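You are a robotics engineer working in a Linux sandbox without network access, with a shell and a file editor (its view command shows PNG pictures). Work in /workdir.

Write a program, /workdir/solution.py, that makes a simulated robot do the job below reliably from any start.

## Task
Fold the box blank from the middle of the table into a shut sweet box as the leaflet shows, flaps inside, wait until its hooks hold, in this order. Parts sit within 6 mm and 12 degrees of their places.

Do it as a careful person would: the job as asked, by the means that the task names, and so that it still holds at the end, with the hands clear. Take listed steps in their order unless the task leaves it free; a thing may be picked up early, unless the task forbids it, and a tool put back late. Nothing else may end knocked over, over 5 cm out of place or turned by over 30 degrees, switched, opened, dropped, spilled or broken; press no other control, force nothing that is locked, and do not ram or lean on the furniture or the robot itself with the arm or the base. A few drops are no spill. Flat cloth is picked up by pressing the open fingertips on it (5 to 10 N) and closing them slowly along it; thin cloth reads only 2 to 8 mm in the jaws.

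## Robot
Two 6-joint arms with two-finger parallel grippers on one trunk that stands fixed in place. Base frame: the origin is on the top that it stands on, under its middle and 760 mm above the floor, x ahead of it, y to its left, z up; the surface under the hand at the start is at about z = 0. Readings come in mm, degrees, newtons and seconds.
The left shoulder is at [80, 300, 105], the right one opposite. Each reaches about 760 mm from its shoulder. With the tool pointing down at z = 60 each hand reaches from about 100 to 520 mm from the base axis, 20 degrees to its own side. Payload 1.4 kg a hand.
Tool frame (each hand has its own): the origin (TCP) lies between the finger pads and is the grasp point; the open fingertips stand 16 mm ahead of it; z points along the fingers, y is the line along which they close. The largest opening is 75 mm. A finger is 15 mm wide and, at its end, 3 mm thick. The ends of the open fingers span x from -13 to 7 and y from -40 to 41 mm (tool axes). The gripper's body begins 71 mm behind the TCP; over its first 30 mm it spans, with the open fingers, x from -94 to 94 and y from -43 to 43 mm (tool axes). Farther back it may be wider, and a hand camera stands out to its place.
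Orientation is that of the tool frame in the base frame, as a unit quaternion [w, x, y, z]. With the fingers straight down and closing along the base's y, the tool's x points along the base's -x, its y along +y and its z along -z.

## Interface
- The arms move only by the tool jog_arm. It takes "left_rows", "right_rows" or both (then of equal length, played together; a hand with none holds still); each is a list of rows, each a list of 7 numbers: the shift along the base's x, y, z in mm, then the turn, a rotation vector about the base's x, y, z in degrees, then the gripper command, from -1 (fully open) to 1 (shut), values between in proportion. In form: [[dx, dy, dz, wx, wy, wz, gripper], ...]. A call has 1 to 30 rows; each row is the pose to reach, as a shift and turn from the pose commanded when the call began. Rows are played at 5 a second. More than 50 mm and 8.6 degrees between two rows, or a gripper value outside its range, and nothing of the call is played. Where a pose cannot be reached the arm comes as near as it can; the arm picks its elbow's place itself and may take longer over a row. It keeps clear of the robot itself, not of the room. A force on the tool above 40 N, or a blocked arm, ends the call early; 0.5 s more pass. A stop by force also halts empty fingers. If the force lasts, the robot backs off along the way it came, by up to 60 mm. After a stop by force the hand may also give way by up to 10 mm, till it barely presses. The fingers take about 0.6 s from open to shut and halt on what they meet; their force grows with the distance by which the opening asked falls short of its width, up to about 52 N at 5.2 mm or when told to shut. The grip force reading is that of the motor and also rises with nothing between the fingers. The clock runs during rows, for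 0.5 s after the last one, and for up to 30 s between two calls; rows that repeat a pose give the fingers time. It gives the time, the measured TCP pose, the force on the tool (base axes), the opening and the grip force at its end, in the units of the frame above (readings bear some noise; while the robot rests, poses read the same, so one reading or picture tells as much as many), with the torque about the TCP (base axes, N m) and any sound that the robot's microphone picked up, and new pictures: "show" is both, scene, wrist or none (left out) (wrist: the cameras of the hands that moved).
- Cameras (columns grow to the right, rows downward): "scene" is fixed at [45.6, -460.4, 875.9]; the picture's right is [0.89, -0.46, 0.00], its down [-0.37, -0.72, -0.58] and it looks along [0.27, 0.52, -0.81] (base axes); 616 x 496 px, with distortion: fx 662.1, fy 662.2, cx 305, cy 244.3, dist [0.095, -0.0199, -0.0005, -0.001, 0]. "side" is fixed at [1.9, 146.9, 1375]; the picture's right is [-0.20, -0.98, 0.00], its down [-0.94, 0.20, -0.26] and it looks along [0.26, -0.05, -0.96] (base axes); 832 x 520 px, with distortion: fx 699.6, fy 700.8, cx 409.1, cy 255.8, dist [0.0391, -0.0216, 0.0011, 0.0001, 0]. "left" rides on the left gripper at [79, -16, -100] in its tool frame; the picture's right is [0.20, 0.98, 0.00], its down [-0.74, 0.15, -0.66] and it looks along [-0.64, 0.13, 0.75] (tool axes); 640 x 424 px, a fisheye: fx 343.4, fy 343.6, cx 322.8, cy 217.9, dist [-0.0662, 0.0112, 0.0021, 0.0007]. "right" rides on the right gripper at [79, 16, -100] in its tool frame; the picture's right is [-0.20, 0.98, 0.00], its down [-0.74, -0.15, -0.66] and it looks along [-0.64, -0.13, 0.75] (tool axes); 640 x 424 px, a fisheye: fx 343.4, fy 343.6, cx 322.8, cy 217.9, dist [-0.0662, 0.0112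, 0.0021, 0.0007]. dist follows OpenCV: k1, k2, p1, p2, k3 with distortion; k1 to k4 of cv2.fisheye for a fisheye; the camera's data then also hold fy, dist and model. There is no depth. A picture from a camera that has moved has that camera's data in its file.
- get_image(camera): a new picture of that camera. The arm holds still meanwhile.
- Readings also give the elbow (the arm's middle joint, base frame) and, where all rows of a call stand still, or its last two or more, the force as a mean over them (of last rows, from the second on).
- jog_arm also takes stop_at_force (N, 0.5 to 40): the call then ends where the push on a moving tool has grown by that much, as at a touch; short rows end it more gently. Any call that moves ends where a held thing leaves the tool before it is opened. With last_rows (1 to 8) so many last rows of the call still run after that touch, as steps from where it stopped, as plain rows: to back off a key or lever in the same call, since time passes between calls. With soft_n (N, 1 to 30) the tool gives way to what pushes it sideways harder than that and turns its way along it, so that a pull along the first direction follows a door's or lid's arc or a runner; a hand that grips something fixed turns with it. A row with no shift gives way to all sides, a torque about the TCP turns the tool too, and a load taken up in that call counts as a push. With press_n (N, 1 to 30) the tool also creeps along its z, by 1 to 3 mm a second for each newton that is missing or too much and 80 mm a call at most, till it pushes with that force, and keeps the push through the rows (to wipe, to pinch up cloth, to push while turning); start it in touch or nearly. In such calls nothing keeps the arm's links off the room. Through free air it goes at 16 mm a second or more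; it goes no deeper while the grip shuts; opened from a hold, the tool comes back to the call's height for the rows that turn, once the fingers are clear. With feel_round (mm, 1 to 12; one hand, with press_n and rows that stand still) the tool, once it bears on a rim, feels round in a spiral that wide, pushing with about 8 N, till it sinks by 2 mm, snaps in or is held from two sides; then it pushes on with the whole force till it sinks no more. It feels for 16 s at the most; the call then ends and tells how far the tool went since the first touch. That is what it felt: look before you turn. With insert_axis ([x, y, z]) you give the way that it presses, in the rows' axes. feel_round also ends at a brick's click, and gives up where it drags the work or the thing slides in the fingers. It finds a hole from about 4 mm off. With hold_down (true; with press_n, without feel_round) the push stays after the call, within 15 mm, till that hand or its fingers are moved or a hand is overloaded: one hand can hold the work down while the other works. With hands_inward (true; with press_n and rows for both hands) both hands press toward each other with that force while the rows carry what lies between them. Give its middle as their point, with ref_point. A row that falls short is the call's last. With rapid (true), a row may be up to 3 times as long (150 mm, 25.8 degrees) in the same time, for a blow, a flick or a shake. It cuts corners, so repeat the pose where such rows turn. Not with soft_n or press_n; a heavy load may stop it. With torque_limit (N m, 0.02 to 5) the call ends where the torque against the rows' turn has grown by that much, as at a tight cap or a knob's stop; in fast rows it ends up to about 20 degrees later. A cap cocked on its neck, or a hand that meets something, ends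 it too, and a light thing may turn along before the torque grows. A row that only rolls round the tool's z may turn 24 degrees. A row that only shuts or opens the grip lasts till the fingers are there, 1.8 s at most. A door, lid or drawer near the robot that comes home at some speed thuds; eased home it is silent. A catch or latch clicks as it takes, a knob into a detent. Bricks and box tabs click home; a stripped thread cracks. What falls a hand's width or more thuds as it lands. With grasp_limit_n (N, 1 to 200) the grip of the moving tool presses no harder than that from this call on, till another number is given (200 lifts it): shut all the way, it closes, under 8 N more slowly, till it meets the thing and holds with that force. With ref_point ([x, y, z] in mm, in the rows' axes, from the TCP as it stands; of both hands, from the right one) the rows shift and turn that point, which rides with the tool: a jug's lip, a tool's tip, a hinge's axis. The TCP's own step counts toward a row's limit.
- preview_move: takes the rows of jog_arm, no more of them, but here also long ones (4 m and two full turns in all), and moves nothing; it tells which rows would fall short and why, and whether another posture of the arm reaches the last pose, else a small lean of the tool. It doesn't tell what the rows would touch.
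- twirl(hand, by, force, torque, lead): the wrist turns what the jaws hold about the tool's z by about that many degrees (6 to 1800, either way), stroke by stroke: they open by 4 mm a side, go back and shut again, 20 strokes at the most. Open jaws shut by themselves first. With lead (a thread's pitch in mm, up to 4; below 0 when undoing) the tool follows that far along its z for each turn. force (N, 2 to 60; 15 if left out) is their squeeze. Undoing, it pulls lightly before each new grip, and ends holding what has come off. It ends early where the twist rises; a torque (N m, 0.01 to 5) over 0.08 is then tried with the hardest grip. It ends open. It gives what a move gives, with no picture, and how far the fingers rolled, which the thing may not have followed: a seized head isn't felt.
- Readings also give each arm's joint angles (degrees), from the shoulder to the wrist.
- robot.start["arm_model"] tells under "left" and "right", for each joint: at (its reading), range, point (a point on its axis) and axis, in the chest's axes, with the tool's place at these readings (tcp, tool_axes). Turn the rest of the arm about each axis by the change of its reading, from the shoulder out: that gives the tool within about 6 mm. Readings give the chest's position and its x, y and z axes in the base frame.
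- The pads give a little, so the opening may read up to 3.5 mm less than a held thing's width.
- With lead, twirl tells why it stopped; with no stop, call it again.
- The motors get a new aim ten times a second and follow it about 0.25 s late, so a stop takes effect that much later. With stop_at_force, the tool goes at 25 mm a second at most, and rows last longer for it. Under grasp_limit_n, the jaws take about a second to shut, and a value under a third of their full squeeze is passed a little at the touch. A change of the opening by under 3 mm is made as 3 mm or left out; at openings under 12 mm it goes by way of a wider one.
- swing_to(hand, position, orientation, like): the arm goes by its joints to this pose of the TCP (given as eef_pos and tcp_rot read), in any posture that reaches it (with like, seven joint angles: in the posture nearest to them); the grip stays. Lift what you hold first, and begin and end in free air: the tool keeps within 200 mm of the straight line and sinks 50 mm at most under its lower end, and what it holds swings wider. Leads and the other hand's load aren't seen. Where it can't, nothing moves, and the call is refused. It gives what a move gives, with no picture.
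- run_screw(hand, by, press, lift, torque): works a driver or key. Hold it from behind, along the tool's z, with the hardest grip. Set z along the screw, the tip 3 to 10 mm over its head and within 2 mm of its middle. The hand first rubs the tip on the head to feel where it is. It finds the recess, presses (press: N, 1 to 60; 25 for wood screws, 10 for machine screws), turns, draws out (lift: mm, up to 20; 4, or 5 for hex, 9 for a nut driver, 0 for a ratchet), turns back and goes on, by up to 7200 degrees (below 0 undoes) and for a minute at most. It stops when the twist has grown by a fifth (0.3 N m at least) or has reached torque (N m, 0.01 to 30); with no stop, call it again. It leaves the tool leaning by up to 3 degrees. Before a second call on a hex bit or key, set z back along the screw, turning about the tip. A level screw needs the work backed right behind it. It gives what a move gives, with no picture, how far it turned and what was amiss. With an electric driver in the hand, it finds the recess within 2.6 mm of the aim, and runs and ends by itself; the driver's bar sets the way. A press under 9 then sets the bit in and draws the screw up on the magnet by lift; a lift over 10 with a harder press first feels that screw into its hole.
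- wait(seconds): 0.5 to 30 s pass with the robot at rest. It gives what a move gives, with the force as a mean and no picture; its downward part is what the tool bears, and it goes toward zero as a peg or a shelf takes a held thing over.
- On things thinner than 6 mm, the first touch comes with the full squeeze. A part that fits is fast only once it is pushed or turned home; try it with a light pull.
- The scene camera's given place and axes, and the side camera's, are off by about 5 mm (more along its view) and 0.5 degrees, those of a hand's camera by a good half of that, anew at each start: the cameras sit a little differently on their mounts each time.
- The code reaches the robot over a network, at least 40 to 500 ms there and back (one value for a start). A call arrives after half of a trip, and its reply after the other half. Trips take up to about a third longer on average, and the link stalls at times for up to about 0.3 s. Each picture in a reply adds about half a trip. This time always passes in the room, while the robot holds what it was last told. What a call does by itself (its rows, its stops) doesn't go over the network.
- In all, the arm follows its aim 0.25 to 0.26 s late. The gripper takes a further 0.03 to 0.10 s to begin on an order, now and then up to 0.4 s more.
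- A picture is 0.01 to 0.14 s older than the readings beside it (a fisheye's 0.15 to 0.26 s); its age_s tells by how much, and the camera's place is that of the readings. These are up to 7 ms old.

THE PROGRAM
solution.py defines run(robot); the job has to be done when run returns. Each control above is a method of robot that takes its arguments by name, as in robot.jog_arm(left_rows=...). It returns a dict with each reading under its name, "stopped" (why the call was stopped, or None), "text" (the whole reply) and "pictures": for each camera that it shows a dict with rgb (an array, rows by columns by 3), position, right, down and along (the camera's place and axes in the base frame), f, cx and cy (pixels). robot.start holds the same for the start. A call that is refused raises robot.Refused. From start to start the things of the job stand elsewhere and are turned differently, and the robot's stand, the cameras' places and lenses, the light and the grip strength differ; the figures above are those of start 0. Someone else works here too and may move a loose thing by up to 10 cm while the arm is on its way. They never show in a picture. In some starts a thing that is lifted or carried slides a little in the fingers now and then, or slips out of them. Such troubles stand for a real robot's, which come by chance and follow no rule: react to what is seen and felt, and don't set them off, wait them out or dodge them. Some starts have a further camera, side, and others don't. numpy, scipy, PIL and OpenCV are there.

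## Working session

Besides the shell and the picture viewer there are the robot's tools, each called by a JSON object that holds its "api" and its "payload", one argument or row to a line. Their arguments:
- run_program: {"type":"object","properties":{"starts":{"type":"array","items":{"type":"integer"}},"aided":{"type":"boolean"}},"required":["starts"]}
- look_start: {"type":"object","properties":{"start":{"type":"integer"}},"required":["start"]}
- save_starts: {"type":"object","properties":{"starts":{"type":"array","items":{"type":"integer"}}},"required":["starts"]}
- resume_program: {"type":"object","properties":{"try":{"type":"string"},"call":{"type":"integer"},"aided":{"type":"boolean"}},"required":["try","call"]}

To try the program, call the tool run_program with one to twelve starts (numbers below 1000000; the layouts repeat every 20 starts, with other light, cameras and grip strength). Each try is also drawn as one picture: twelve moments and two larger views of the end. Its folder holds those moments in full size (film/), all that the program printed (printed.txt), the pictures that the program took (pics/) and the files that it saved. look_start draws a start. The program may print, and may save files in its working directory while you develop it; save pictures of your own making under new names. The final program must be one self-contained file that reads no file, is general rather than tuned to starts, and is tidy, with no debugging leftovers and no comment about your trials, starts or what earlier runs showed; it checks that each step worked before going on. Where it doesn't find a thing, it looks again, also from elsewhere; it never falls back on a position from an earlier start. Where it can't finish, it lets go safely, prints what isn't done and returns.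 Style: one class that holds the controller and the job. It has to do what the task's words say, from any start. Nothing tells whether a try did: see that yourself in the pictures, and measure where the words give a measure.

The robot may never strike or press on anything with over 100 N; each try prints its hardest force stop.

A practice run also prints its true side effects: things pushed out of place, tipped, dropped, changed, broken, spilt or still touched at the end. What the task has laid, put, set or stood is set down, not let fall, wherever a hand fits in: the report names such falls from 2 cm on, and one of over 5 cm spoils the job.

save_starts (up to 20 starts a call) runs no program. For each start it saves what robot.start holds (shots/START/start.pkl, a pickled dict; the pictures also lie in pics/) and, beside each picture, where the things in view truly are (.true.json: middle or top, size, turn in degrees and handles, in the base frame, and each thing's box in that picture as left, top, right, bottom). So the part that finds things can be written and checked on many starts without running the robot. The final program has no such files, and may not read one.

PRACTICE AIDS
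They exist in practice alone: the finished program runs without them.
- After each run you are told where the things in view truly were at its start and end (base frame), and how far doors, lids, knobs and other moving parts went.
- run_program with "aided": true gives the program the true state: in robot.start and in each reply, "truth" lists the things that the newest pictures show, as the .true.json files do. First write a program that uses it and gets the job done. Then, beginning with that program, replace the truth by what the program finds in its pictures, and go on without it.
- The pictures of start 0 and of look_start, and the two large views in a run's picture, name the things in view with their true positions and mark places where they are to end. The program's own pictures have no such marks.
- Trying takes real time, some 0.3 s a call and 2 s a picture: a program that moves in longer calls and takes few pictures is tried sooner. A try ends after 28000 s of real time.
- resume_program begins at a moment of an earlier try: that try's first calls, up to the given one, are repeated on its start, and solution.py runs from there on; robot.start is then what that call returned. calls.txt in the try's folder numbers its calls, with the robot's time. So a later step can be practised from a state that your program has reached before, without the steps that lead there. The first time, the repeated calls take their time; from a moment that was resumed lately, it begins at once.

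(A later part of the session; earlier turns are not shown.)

```bash
cd /workdir; cmp solution.py dev/sol_v7.py; ls runs/052_start47286/pics/*.png | xargs -n1 basename | sed 's/.png//' | tr '\n' ' '; echo; grep -n get_image runs/052_start47286/calls.txt | awk '{print $1}' | cut -d: -f2 | tr '\n' ' '
```

```text
000_left 000_right 000_scene 000_side 002_scene 007_left 008_right 013_left 014_right 019_right 029_right 035_right 045_right 050_left 051_right 056_left 057_right 062_left 063_right 074_right 084_right 100_left 106_left 109_left 110_right 115_left 116_right 122_left 129_left 134_left 140_left 141_right 147_right 155_right 160_right 164_right 171_right 176_right 182_right 195_scene 199_left 200_right 204_left 205_right 210_left 219_left 223_left 224_right 228_left 229_right 234_right 241_right 245_left 253_left 257_right 265_left 266_right 270_left 271_right 278_left 279_right 290_scene 294_left 295_right 299_left 300_right 305_left 314_scene 318_left 319_right 323_left 324_right 329_left 338_scene 342_left 343_right 347_left 348_right 353_left 361_left 370_scene 374_left 375_right 379_left 380_right 385_left 386_right 392_left 393_right 404_scene 408_left 409_right 413_left 414_right 418_left 419_right 426_left 427_right 434_left 435_right 445_scene 449_left 450_right 454_left 455_right 459_left 460_right 467_left 468_right 478_scene 482_left 483_right 487_left 488_right 492_left 493_right 509_scene 513_left 514_right 518_left 519_right 
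2 6 7 11 12 16 24 28 36 40 41 45 46 50 51 59 67 81 86 89 90 94 95 100 106 111 116 117 122 129 134 137 143 148 153 165 169 170 174 175 179 187 191 192 196 197 201 208 212 219 223 230 231 235 236 242 243 253 257 258 262 263 267 276 280 281 285 286 290 299 303 304 308 309 313 321 330 334 335 339 340 344 345 351 352 362 366 367 371 372 376 377 383 384 391 392 401 405 406 410 411 415 416 422 423 433 437 438 442 443 447 448 463 467 468 472 473 
```

View /workdir/runs/052_start47286/film.png

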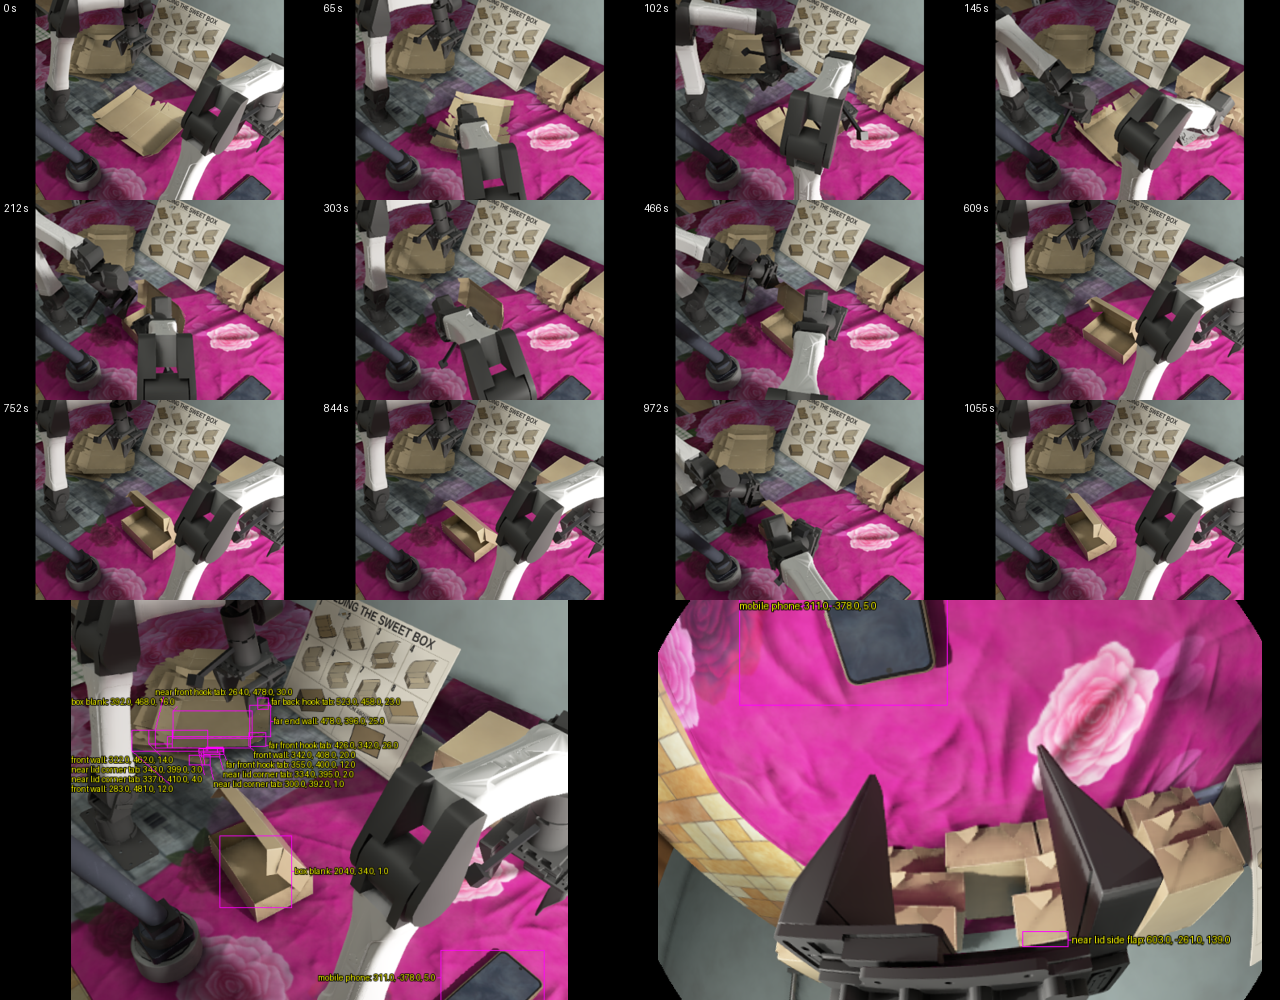

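```bash
cd /workdir; ls; cmp solution.py dev/sol.py && echo same; wc -l solution.py; ls runs | tail -30; cat tmp/ends.py
```

```text
dev
pics
runs
shots
solution.py
start0
tmp
same
1240 solution.py
046_start511
046_start514
046_start517
048_start604
048_start608
048_start612
049_start1000
049_start1021
049_start1042
049_start1064
049_start1087
049_start1108
049_start1132
049_start1153
049_start1176
049_start1199
050_start1064
051_start1064
052_start105237
052_start20403
052_start216958
052_start31725
052_start327464
052_start438793
052_start47286
052_start58349
052_start61930
052_start72811
052_start83574
052_start94615
import sys,glob,cv2,numpy as np
ims=[]
for d in [d for p in sys.argv[1:] for d in sorted(glob.glob('runs/'+p))]:
    row=[]
    for f in sorted(glob.glob(d+'/pics/*.png'))[-4:]:
        im=cv2.imread(f)[10:290,130:510]; g=np.log(.5)/np.log(np.clip(im.mean()/255,.1,.5))
        row.append((255*(im/255)**g).astype(np.uint8))
    row=np.hstack(row); cv2.putText(row,d.split('start')[1],(4,24),0,.8,(0,255,255),2); ims.append(row)
cv2.imwrite('tmp/m.png',np.vstack(ims))
```

```bash
cd /workdir; python tmp/ends.py '052_start20403' '052_start31725' '052_start47286' '052_start58349' '052_start61930' '052_start72811'; cp tmp/m.png tmp/m1.png; python tmp/ends.py '052_start83574' '052_start94615' '052_start105237' '052_start216958' '052_start327464' '052_start438793'; cp tmp/m.png tmp/m2.png
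```

```text
(no output)
```

View /workdir/tmp/m1.png

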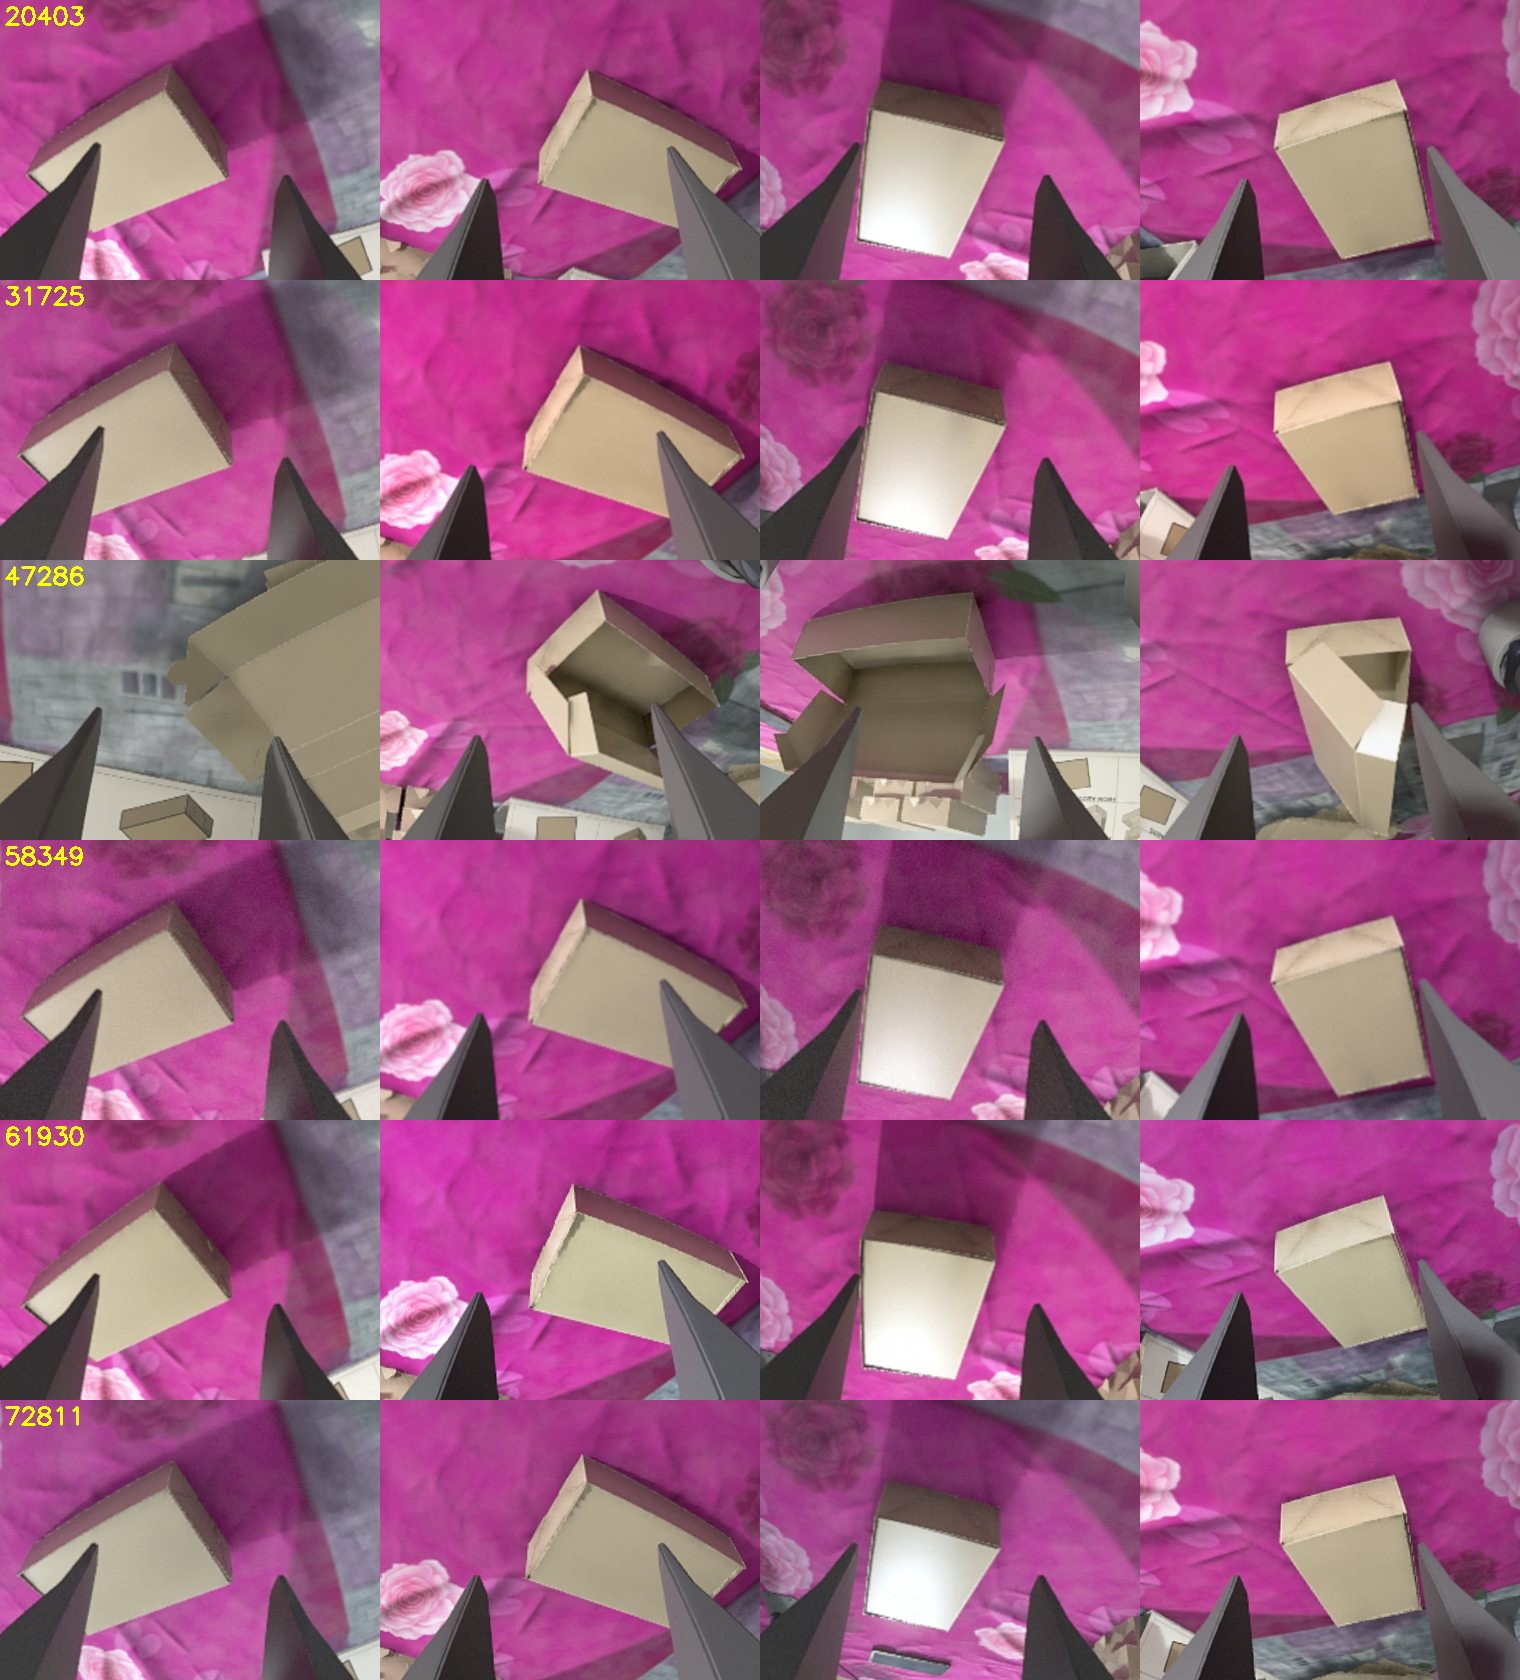

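View /workdir/tmp/m2.png

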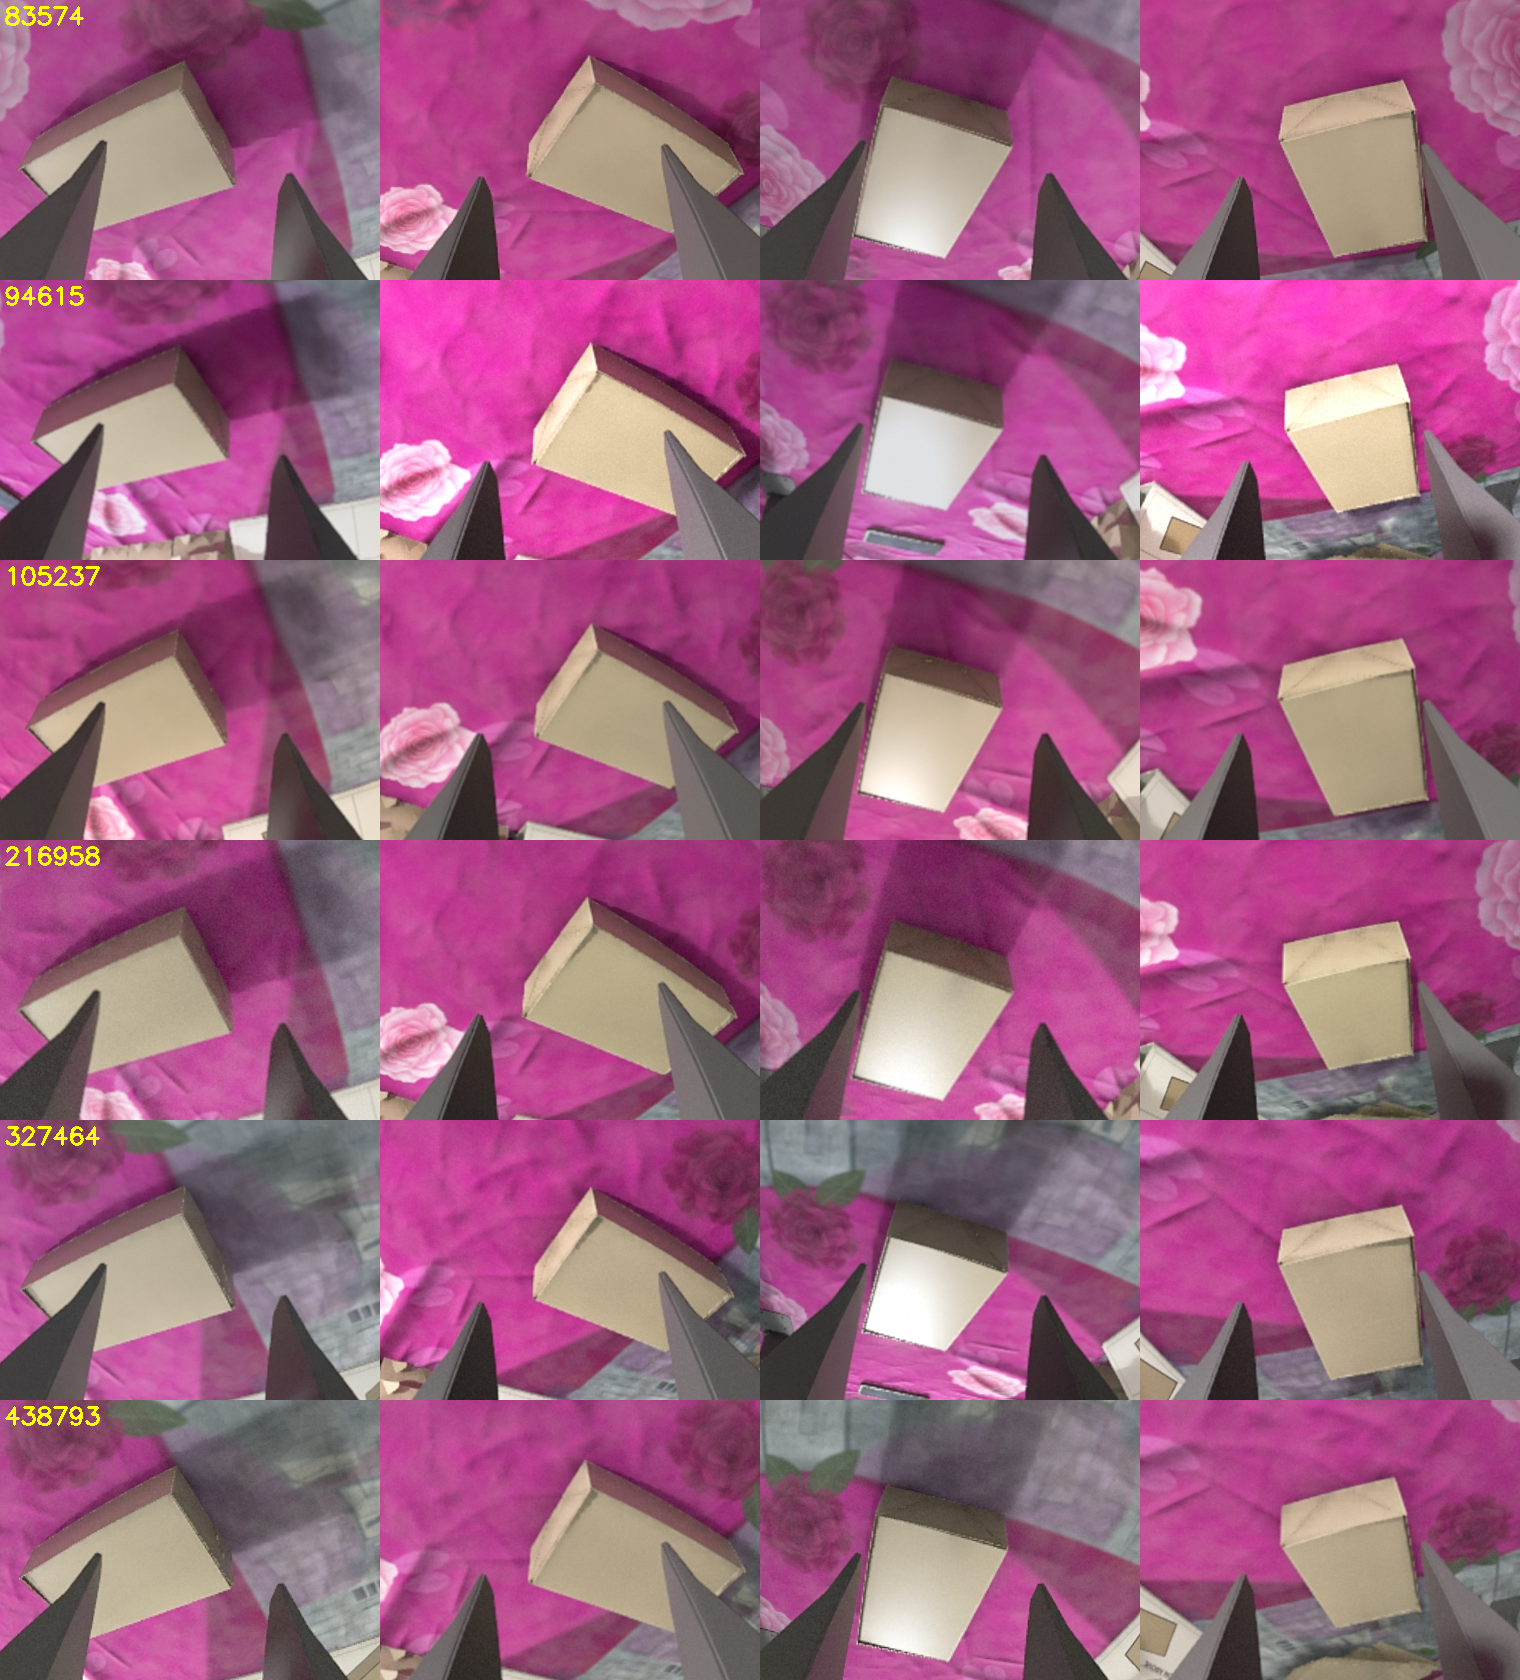

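```bash
cd /workdir; sed -n 1,420p dev/sol.py
```

```text
"""Folds a sweet box from its blank with two arms.

A jointed model of the blank is fitted to the edges in the hand cameras' pictures, together with the
errors of both arms. Every fold is planned on that model and measured afterwards. When a step fails,
the robot lets go, finds the box again and goes on from the first step whose result is missing.
"""
import contextlib
import itertools
from functools import partial

import cv2
import numpy as np
from scipy.sparse.csgraph import dijkstra
from scipy.spatial import KDTree
from scipy.spatial.transform import Rotation

# ---------------------------------------------------------------- geometry


def unit(v):
    v = np.asarray(v, float)
    return v / np.linalg.norm(v)


def rot(v):
    """Rotation matrix of a rotation vector in degrees."""
    return cv2.Rodrigues(np.radians(np.asarray(v, float)))[0]


def rotvec(R):
    return Rotation.from_matrix(R).as_rotvec(degrees=True)


def frame(R=np.eye(3), p=(0, 0, 0)):
    T = np.eye(4)
    T[:3, :3], T[:3, 3] = R, p
    return T


def tool_frame(tip, z, x):
    """The frame at tip whose fingers point along z and whose camera side faces about x."""
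    z, y = unit(z), unit(np.cross(z, x))
    return frame(np.column_stack([np.cross(y, z), y, z]), tip)


def turn_about(point, v):
    R = rot(v)
    return frame(R, point - R @ point)


def inv(T):
    return frame(T[:3, :3].T, -T[:3, :3].T @ T[:3, 3])


def carry(T, X):
    return np.asarray(X, float) @ T[:3, :3].T + T[:3, 3]


def back_off(T, distance):
    return T @ frame(p=[0, 0, -distance])


def raised(T, height):
    return frame(p=[0, 0, height]) @ T


def on_table(yaw, x, y):
    return frame(rot([0, 0, yaw]), [x, y, 0])


def filled(points):
    """The points of a convex body and points on the lines between them."""
    points, f = points[::1 + len(points) // 30], np.linspace(0, 0.5, 3)[:, None, None, None]
    return (f * points[:, None] + (1 - f) * points[None]).reshape(-1, 3)


def squared_up(M):
    U, _, V = np.linalg.svd(M)
    return U @ V


def twist(axis, point):
    """Motion of one degree about a line, as (rotation, shift of the origin)."""
    return np.radians(np.r_[axis, np.cross(point, axis)])


def shift(axis):
    return np.r_[0, 0, 0, axis]


def sin(a):
    return np.sin(np.radians(a))


def cos(a):
    return np.cos(np.radians(a))


def project(cam, X):
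    """Points in camera axes to pixels."""
    k, x, y, z = cam['dist'], X[..., 0], X[..., 1], X[..., 2]
    if cam['model'] == 'fisheye':
        r = np.hypot(x, y) + 1e-9
        t = np.arctan2(r, z)
        s = t * np.polyval([k[3], k[2], k[1], k[0], 1], t * t) / r
    else:
        z = np.maximum(z, 1)
        s = np.polyval([k[1], k[0], 1], np.minimum((x * x + y * y) / z ** 2, 1)) / z
    return np.stack([cam['f'] * x * s + cam['cx'], cam['fy'] * y * s + cam['cy']], -1)


def rays(cam, px):
    """Pixels to directions in camera axes."""
    k = cam['dist']
    a, b = (px[..., 0] - cam['cx']) / cam['f'], (px[..., 1] - cam['cy']) / cam['fy']
    d = t = np.hypot(a, b) + 1e-9
    fisheye = cam['model'] == 'fisheye'
    for _ in range(8):
        t = d / np.polyval([k[3], k[2], k[1], k[0], 1] if fisheye else [k[1], k[0], 1], t * t)
    t = t if fisheye else np.arctan(t)
    return np.stack([a / d * np.sin(t), b / d * np.sin(t), np.cos(t)], -1)


def sample(image, px, how=cv2.INTER_LINEAR):
    return cv2.remap(image, px[..., 0].astype(np.float32), px[..., 1].astype(np.float32), how)


# ---------------------------------------------------------------- the blank
# Box axes: u along the floor, v toward the lid, z up. The end at +u is "R", that at -u is "L".
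# A panel is (parent, point on its crease, outward direction, outline) on the flat blank.

def blank_panels():
    ear = [(113 + 11 * cos(a), 87 + 11 * sin(a)) for a in np.linspace(-45, 130, 7)]
    hook = [(90.3, 55.3), (130.5, 57), (130.5, 63.5), (117.5, 76), *ear, (103, 93.5), (90.3, 104)]

    def strip(u, v0, v1):
        return [(-u, v0), (u, v0), (u, v1), (-u, v1)]

    panels = {'floor': (None, (0, 0), (0, 1), strip(89, -54, 54)),
              'front': ('floor', (0, -54), (0, -1), strip(90.3, -54, -104)),
              'back': ('floor', (0, 54), (0, 1), strip(90.3, 54, 104.3)),
              'lid': ('back', (0, 104.3), (0, 1), strip(87, 104.3, 210.3)),
              'tuck': ('lid', (0, 210.3), (0, 1), strip(85.5, 210.3, 240))}
    at_each_end = {'end': ('floor', [(89, -53), (138, -53), (138, 53), (89, 53)]),
                   'fhook': ('front', [(u, -v) for u, v in hook]),
                   'bhook': ('back', hook),
                   'side': ('lid', [(87, 106), (124, 114.5), (124, 201.5), (87, 209.5)]),
                   'corner': ('tuck', [(85.5, 211), (125.5, 218), (125.5, 238), (85.5, 240)])}
    for end, s in (('R', 1), ('L', -1)):
        for name, (parent, outline) in at_each_end.items():
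            panels[name + end] = (parent, (s * outline[0][0], 0), (s, 0), [(s * u, v) for u, v in outline])
    return panels


PANELS = blank_panels()
PANEL = {name: i for i, name in enumerate(PANELS)}
PARENT = [PANEL.get(p[0], -1) for p in PANELS.values()]
HINGE = np.array([[*p[1], 0] for p in PANELS.values()], float)
AXIS = np.array([[p[2][1], -p[2][0], 0] for p in PANELS.values()], float)
OUTLINE = [np.array(p[3], float) for p in PANELS.values()]
CARRIED_BY = np.zeros((len(PANELS), len(PANELS)), bool)
for _i in range(1, len(PANELS)):
    CARRIED_BY[_i] = CARRIED_BY[PARENT[_i]] | (np.arange(len(PANELS)) == _i)
RIM, CREASE, SLIT = range(3)


def edge_points(step=4.0):
    """Points on all edges of the flat blank: panel, kind, place, tangent, inward direction."""
    rows = []

    def add(i, a, b, kind, inward):
        count, t = max(1, round(np.linalg.norm(b - a) / step)), unit(b - a)
        for f in (np.arange(count) + 0.5) / count:
            rows.append([i, kind, *(a + f * (b - a)), 0, *t, 0, -inward * t[1], inward * t[0], 0])

    for i, P in enumerate(OUTLINE):
        Q = np.roll(P, -1, 0)
        inward = np.sign((P[:, 0] * Q[:, 1] - P[:, 1] * Q[:, 0]).sum())
        for a, b in zip(P, Q):
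            on = [j for j in range(1, len(PANELS))
                  if abs(np.cross(np.c_[[a, b], [0, 0]] - HINGE[j], AXIS[j])).max() < 0.1]
            if not any(PARENT[j] == i for j in on):
                add(i, a, b, CREASE if i in on else RIM, inward)
    for (end, s), t in itertools.product((('R', 1), ('L', -1)), (1, -1)):
        add(PANEL['end' + end], np.array([110 * s, 27 * t]), np.array([128 * s, 41.7 * t]), SLIT, 1)
    r = np.array(rows)
    return r[:, 0].astype(int), r[:, 1].astype(int), r[:, 2:5], r[:, 5:8], r[:, 8:11]


EDGE_PANEL, EDGE_KIND, EDGE_PLACE, EDGE_TANGENT, EDGE_INWARD = edge_points()
GRID = [np.vstack([EDGE_PLACE[EDGE_PANEL == i][::2] * f + np.r_[P.mean(0), 0] * (1 - f) for f in (1, 0.7, 0.4)])
        for i, P in enumerate(OUTLINE)]
BORDER = [np.vstack([np.linspace([*a, 0], [*b, 0], 1 + int(np.linalg.norm(b - a) / 25), endpoint=False)
                     for a, b in zip(P, np.roll(P, -1, 0))]) for P in OUTLINE]
SPAN = np.array([dict(lid=(-30, 93), tuck=(15, 100)).get(name, (-8, 96)) for name in PANELS])


def panel_frames(box, angles):
    T = [box]
    for i in range(1, len(PANELS)):
        T.append(T[PARENT[i]] @ turn_about(HINGE[i], AXIS[i] * angles[i]))
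    return np.array(T)


def on_lid(u, along, depth, lid):
    """Box axes of a point so far along the lid from its hinge and so deep under it."""
    return np.array([u, 54 - along * sin(lid) - depth * cos(lid), 51.5 + along * cos(lid) - depth * sin(lid)])


def first_hit(T, D):
    """How far the rays D go to the nearest panel (frames T in camera axes); inf for a miss."""
    best = np.full(len(D), np.inf)
    for F, a in zip(T, OUTLINE):
        o, d = -F[:3, 3] @ F[:3, :3], D @ F[:3, :3]
        t = -o[2] / np.where(abs(d[:, 2]) < 1e-9, 1e-9, d[:, 2])
        p = o[:2] + t[:, None] * d[:, :2]
        k = np.flatnonzero((t > 0) & (t < best) & (p > a.min(0)).all(1) & (p < a.max(0)).all(1))
        b, x, y = np.roll(a, -1, 0), p[k, :1], p[k, 1:]
        crossing = a[:, 0] + (y - a[:, 1]) * (b[:, 0] - a[:, 0]) / (b[:, 1] - a[:, 1] + 1e-9)
        k = k[(((a[:, 1] > y) != (b[:, 1] > y)) & (x < crossing)).sum(1) % 2 == 1]
        best[k] = t[k]
    return best


# ---------------------------------------------------------------- the robot

HANDS = ('left', 'right')
SIDE = {'left': -1, 'right': 1}
END = {'left': 'L', 'right': 'R'}
OTHER = {'left': 'right', 'right': 'left'}
HOME = np.array([-90.0, 270, -15])  # yaw, x and y at which both hands reach all creases
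FAR = 520  # the leaflet and the finished boxes stand beyond this x
ATTEMPTS = 10
JOINTS = [0, 1, 3, 4, 5, 6]
TIP = frame(p=(0, 0, 16))
OPEN = 75.0
BALL = np.array([unit(v) for v in itertools.product((-1, 0, 1), repeat=3) if any(v)])


def hand_hulls(width):
    """Convex parts of a hand, in the frame of its fingertips."""
    hulls = []
    for s in (1, -1):
        cuts = [[[x, s * (width / 2 + y), -back]
                 for x, y in ((7, 0), (7, thick), (7 - wide, 0), (7 - wide, 0.6 * thick))]
                for back, wide, thick in ((0, 10, 1.7), (27, 34, 6.5), (50, 61, 16), (67, 98, 23), (88, 101, 23))]
        hulls += [np.array(a + b) for a, b in zip(cuts, cuts[1:])]
    return hulls + [np.array(list(itertools.product((-94, 10), (-45, 45), (-76, -116))), float)]


class Halt(Exception):
    """A step could not be done."""


class FellShort(Halt):
    """An arm would not go all of its way."""


# The estimated state: the box's tilts, yaw and place; its crease angles; for each arm its joint offsets,
# the shift and tilt of its base and the mount of its camera.
ANGLES = slice(6, 21)
ARM = {'left': 21, 'right': 38}
MOUNT = {'left': 32, 'right': 49}
STATE = 55
CARD_Z = 1.2


class BoxFolder:
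    def __init__(self, robot):
        self.robot = robot
        self.now = dict(robot.start)
        self.model = {}
        for hand in HANDS:
            m, chest = robot.start['arm_model'][hand], np.array(robot.start['chest position'])
            self.model[hand] = dict(
                at=np.array(m['at'])[JOINTS], range=np.array(m['range'])[JOINTS],
                point=np.array(m['point'])[JOINTS] + chest, axis=np.array([unit(m['axis'][j]) for j in JOINTS]),
                tool=frame(squared_up(np.array(m['tool_axes']).T), np.array(m['tcp']) + chest) @ TIP)
        self.aim = {hand: self.joints(hand) for hand in HANDS}
        self.width = {hand: OPEN for hand in HANDS}
        self.done = 0
        self.seen = False
        self.views = []
        self.prior = None
        self.x = np.zeros(STATE)
        self.x[3:6] = 310, 0, CARD_Z
        self.x[ANGLES] = [0, 35, 0, 0, 30] + [30] * 10
        arm = [2.5] * 6 + [7, 7, 7, 1, 1] + [0.4] * 3 + [3, 3, 4]
        self.P = np.diag(np.array([0.2, 0.2, 5, 12, 12, 0.3, 1e-3] + [20] * 14 + arm + arm) ** 2)

    # ------------------------------------------------------------ kinematics

    def chain(self, hand, q):
        """Fingertip frame, and a point and the direction of each joint's axis."""
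        m, T, points, axes = self.model[hand], np.eye(4), [], []
        for point, axis, angle in zip(m['point'], m['axis'], q - m['at']):
            points.append(carry(T, point))
            axes.append(T[:3, :3] @ axis)
            T = T @ turn_about(point, axis * angle)
        return T @ m['tool'], np.array(points), np.array(axes)

    def joints(self, hand):
        return np.array(self.now[hand + '_joint angles'])[JOINTS]

    def read_pose(self, hand):
        w, *xyz = self.now[hand + '_tcp_rot']
        return frame(Rotation.from_quat([*xyz, w]).as_matrix(), self.now[hand + '_eef_pos']) @ TIP

    def true_chain(self, hand, q, x=None):
        """Like chain, for where the arm truly is at the readings q."""
        c = (self.x if x is None else x)[ARM[hand]:]
        base = frame(p=c[6:9]) @ turn_about(self.model[hand]['point'][0], [c[9], c[10], 0])
        T, points, axes = self.chain(hand, q + c[:6])
        return base @ T, carry(base, points), axes @ base[:3, :3].T

    def pose(self, hand):
        return self.true_chain(hand, self.joints(hand))[0]

    def solve(self, hand, goal, seed=None):
        """Joint readings that truly bring the fingertips to goal; None if out of reach."""
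        low, high = (self.model[hand]['range'] + [1.5, -1.5]).T
        toward = goal[:2, 3] - self.model[hand]['point'][0, :2]
        heading = np.degrees(np.arctan2(toward[1], toward[0]))
        for q in [seed] if seed is not None else [[-heading, 10, 80, 50, 90, r] for r in (0, 90, -90)]:
            for _ in range(40):
                T, points, axes = self.true_chain(hand, np.array(q, float))
                miss = np.r_[goal[:3, 3] - T[:3, 3], 150 * np.radians(rotvec(goal[:3, :3] @ T[:3, :3].T))]
                if abs(miss).max() < 0.03:
                    return np.array(q, float)
                J = np.vstack([np.cross(axes, T[:3, 3] - points).T, 150 * axes.T])
                step = np.degrees(np.linalg.solve(J.T @ J + 25 * np.eye(6), J.T @ miss))
                q = np.clip(q + step * min(1, 25 / abs(step).max()), low, high)
        return None

    # ------------------------------------------------------------ seeing

    @property
    def box(self):
        return self.box_frame(self.x)

    @staticmethod
    def box_frame(x):
        return frame(rot([x[0], x[1], 0]) @ rot([0, 0, x[2]]), x[3:6])

    def angle(self, name):
        return self.x[ANGLES][PANEL[name]]

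    def loosen(self, index, spread, value=None):
        """Forgets what is known of one number of the state."""
        self.views = []
        self.P[index, :] = self.P[:, index] = 0
        self.P[index, index] = spread ** 2
        if value is not None:
            self.x[index] = value

    def expect(self, spread, **angles):
        for name, value in angles.items():
            self.loosen(ANGLES.start + PANEL[name], spread, value)

    def disturb(self, slide, turn, lift=0.3, tilt=0.3):
        """The box may have moved by so much."""
        for i, spread in ((0, tilt), (1, tilt), (5, lift)):
            self.loosen(i, spread, CARD_Z if i == 5 else 0)
        self.P[[2, 3, 4], [2, 3, 4]] += np.array([turn, slide, slide]) ** 2

    def camera(self, view, x):
        """A view's camera frame in state x, and the motion that each number of the state gives it."""
        name, C, motion = view['name'], view['given'], np.zeros((STATE, 6))
        if name in HANDS:
            (T, points, axes), i = self.true_chain(name, view['q'], x), MOUNT[name]
            C = T @ inv(view['read']) @ C @ frame(rot(x[i:i + 3]), x[i + 3:i + 6])
            motion[ARM[name]:i + 6] = ([twist(a, p) for a, p in zip(axes, points)] + [shift(e) for e in np.eye(3)]
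                                       + [twist(e, points[0]) for e in np.eye(3)[:2]]
                                       + [twist(e, C[:3, 3]) for e in C[:3, :3].T] + [shift(e) for e in C[:3, :3].T])
        return C, motion

    def make_view(self, name, cam):
        """A picture's colours and brightness, its likeness to card, and where the robot does not hide it."""
        view = dict(name=name, cam=cam, given=frame(
            squared_up(np.column_stack([cam['right'], cam['down'], cam['along']])), cam['position']))
        if name in HANDS:
            view.update(q=self.joints(name), read=self.read_pose(name))
        rgb = cam['rgb'].astype(np.float32)
        red, green, blue = cv2.split(np.log(cv2.GaussianBlur(rgb, (0, 0), 1.1) + 10))
        glare = np.clip((np.exp(np.minimum(red, green)) - 245) / 15, 0, 1)
        view['card'] = np.clip(((red + green) / 2 - blue) / 0.28, 0.48 * glare, 1)
        view['colours'] = cv2.split(cv2.GaussianBlur(rgb, (0, 0), 0.8))
        view['light'] = np.log(cv2.GaussianBlur(rgb.mean(2), (0, 0), 0.9) + 10)
        free = view['free'] = np.zeros(red.shape, np.uint8)
        free[3:-3, 3:-3] = 1
        if name in HANDS:
            free &= cv2.circle(np.zeros_like(free), (round(cam['cx']), round(cam['cy'])), 335, 1, -1)
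        to_camera = inv(self.camera(view, self.x)[0])
        for hand in HANDS:
            for part in self.body(hand, self.joints(hand), self.now[hand + '_width'])[:9 if hand == name else None]:
                X = carry(to_camera, filled(part))
                X = X[X[:, 2] > 0.1 * np.linalg.norm(X, axis=1)]
                if len(X) > 2:
                    hull = cv2.convexHull(project(cam, X).round().astype(np.int32))
                    cv2.fillConvexPoly(free, hull, 0)
                    cv2.polylines(free, [hull], True, 0, 21 if name in HANDS else 9)
        view['evidence'] = np.clip(3 * view['card'] - 1.3, -1, 1) * free
        return view

    @staticmethod
    def edge_scores(view, T, reach, wanted=True):
        """For the edge points in sight: how much the picture looks like such an edge, across it."""
        cam, R = view['cam'], T[EDGE_PANEL, :3, :3]
        X = np.einsum('nij,nj->ni', R, EDGE_PLACE) + T[EDGE_PANEL, :3, 3]
        p = project(cam, X)
        along = project(cam, X + np.einsum('nij,nj->ni', R, EDGE_TANGENT)) - p
        inward = project(cam, X + np.einsum('nij,nj->ni', R, EDGE_INWARD)) - p
        scale, far = np.linalg.norm(along, axis=1) + 1e-9, np.linalg.norm(X, axis=1)
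        along /= scale[:, None]
        n = along[:, ::-1] * [-1, 1]
        n *= np.where((inward * n).sum(1) < 0, 1, -1)[:, None]
        k = np.flatnonzero(wanted & (X[:, 2] > 0.3 * far) & (scale > 0.25)
                           & (sample(view['free'], p[:, None], cv2.INTER_NEAREST)[:, 0] > 0))
        k = k[first_hit(T, X[k]) > 1 - 2.5 / far[k]]
        if len(k) < 2:
```

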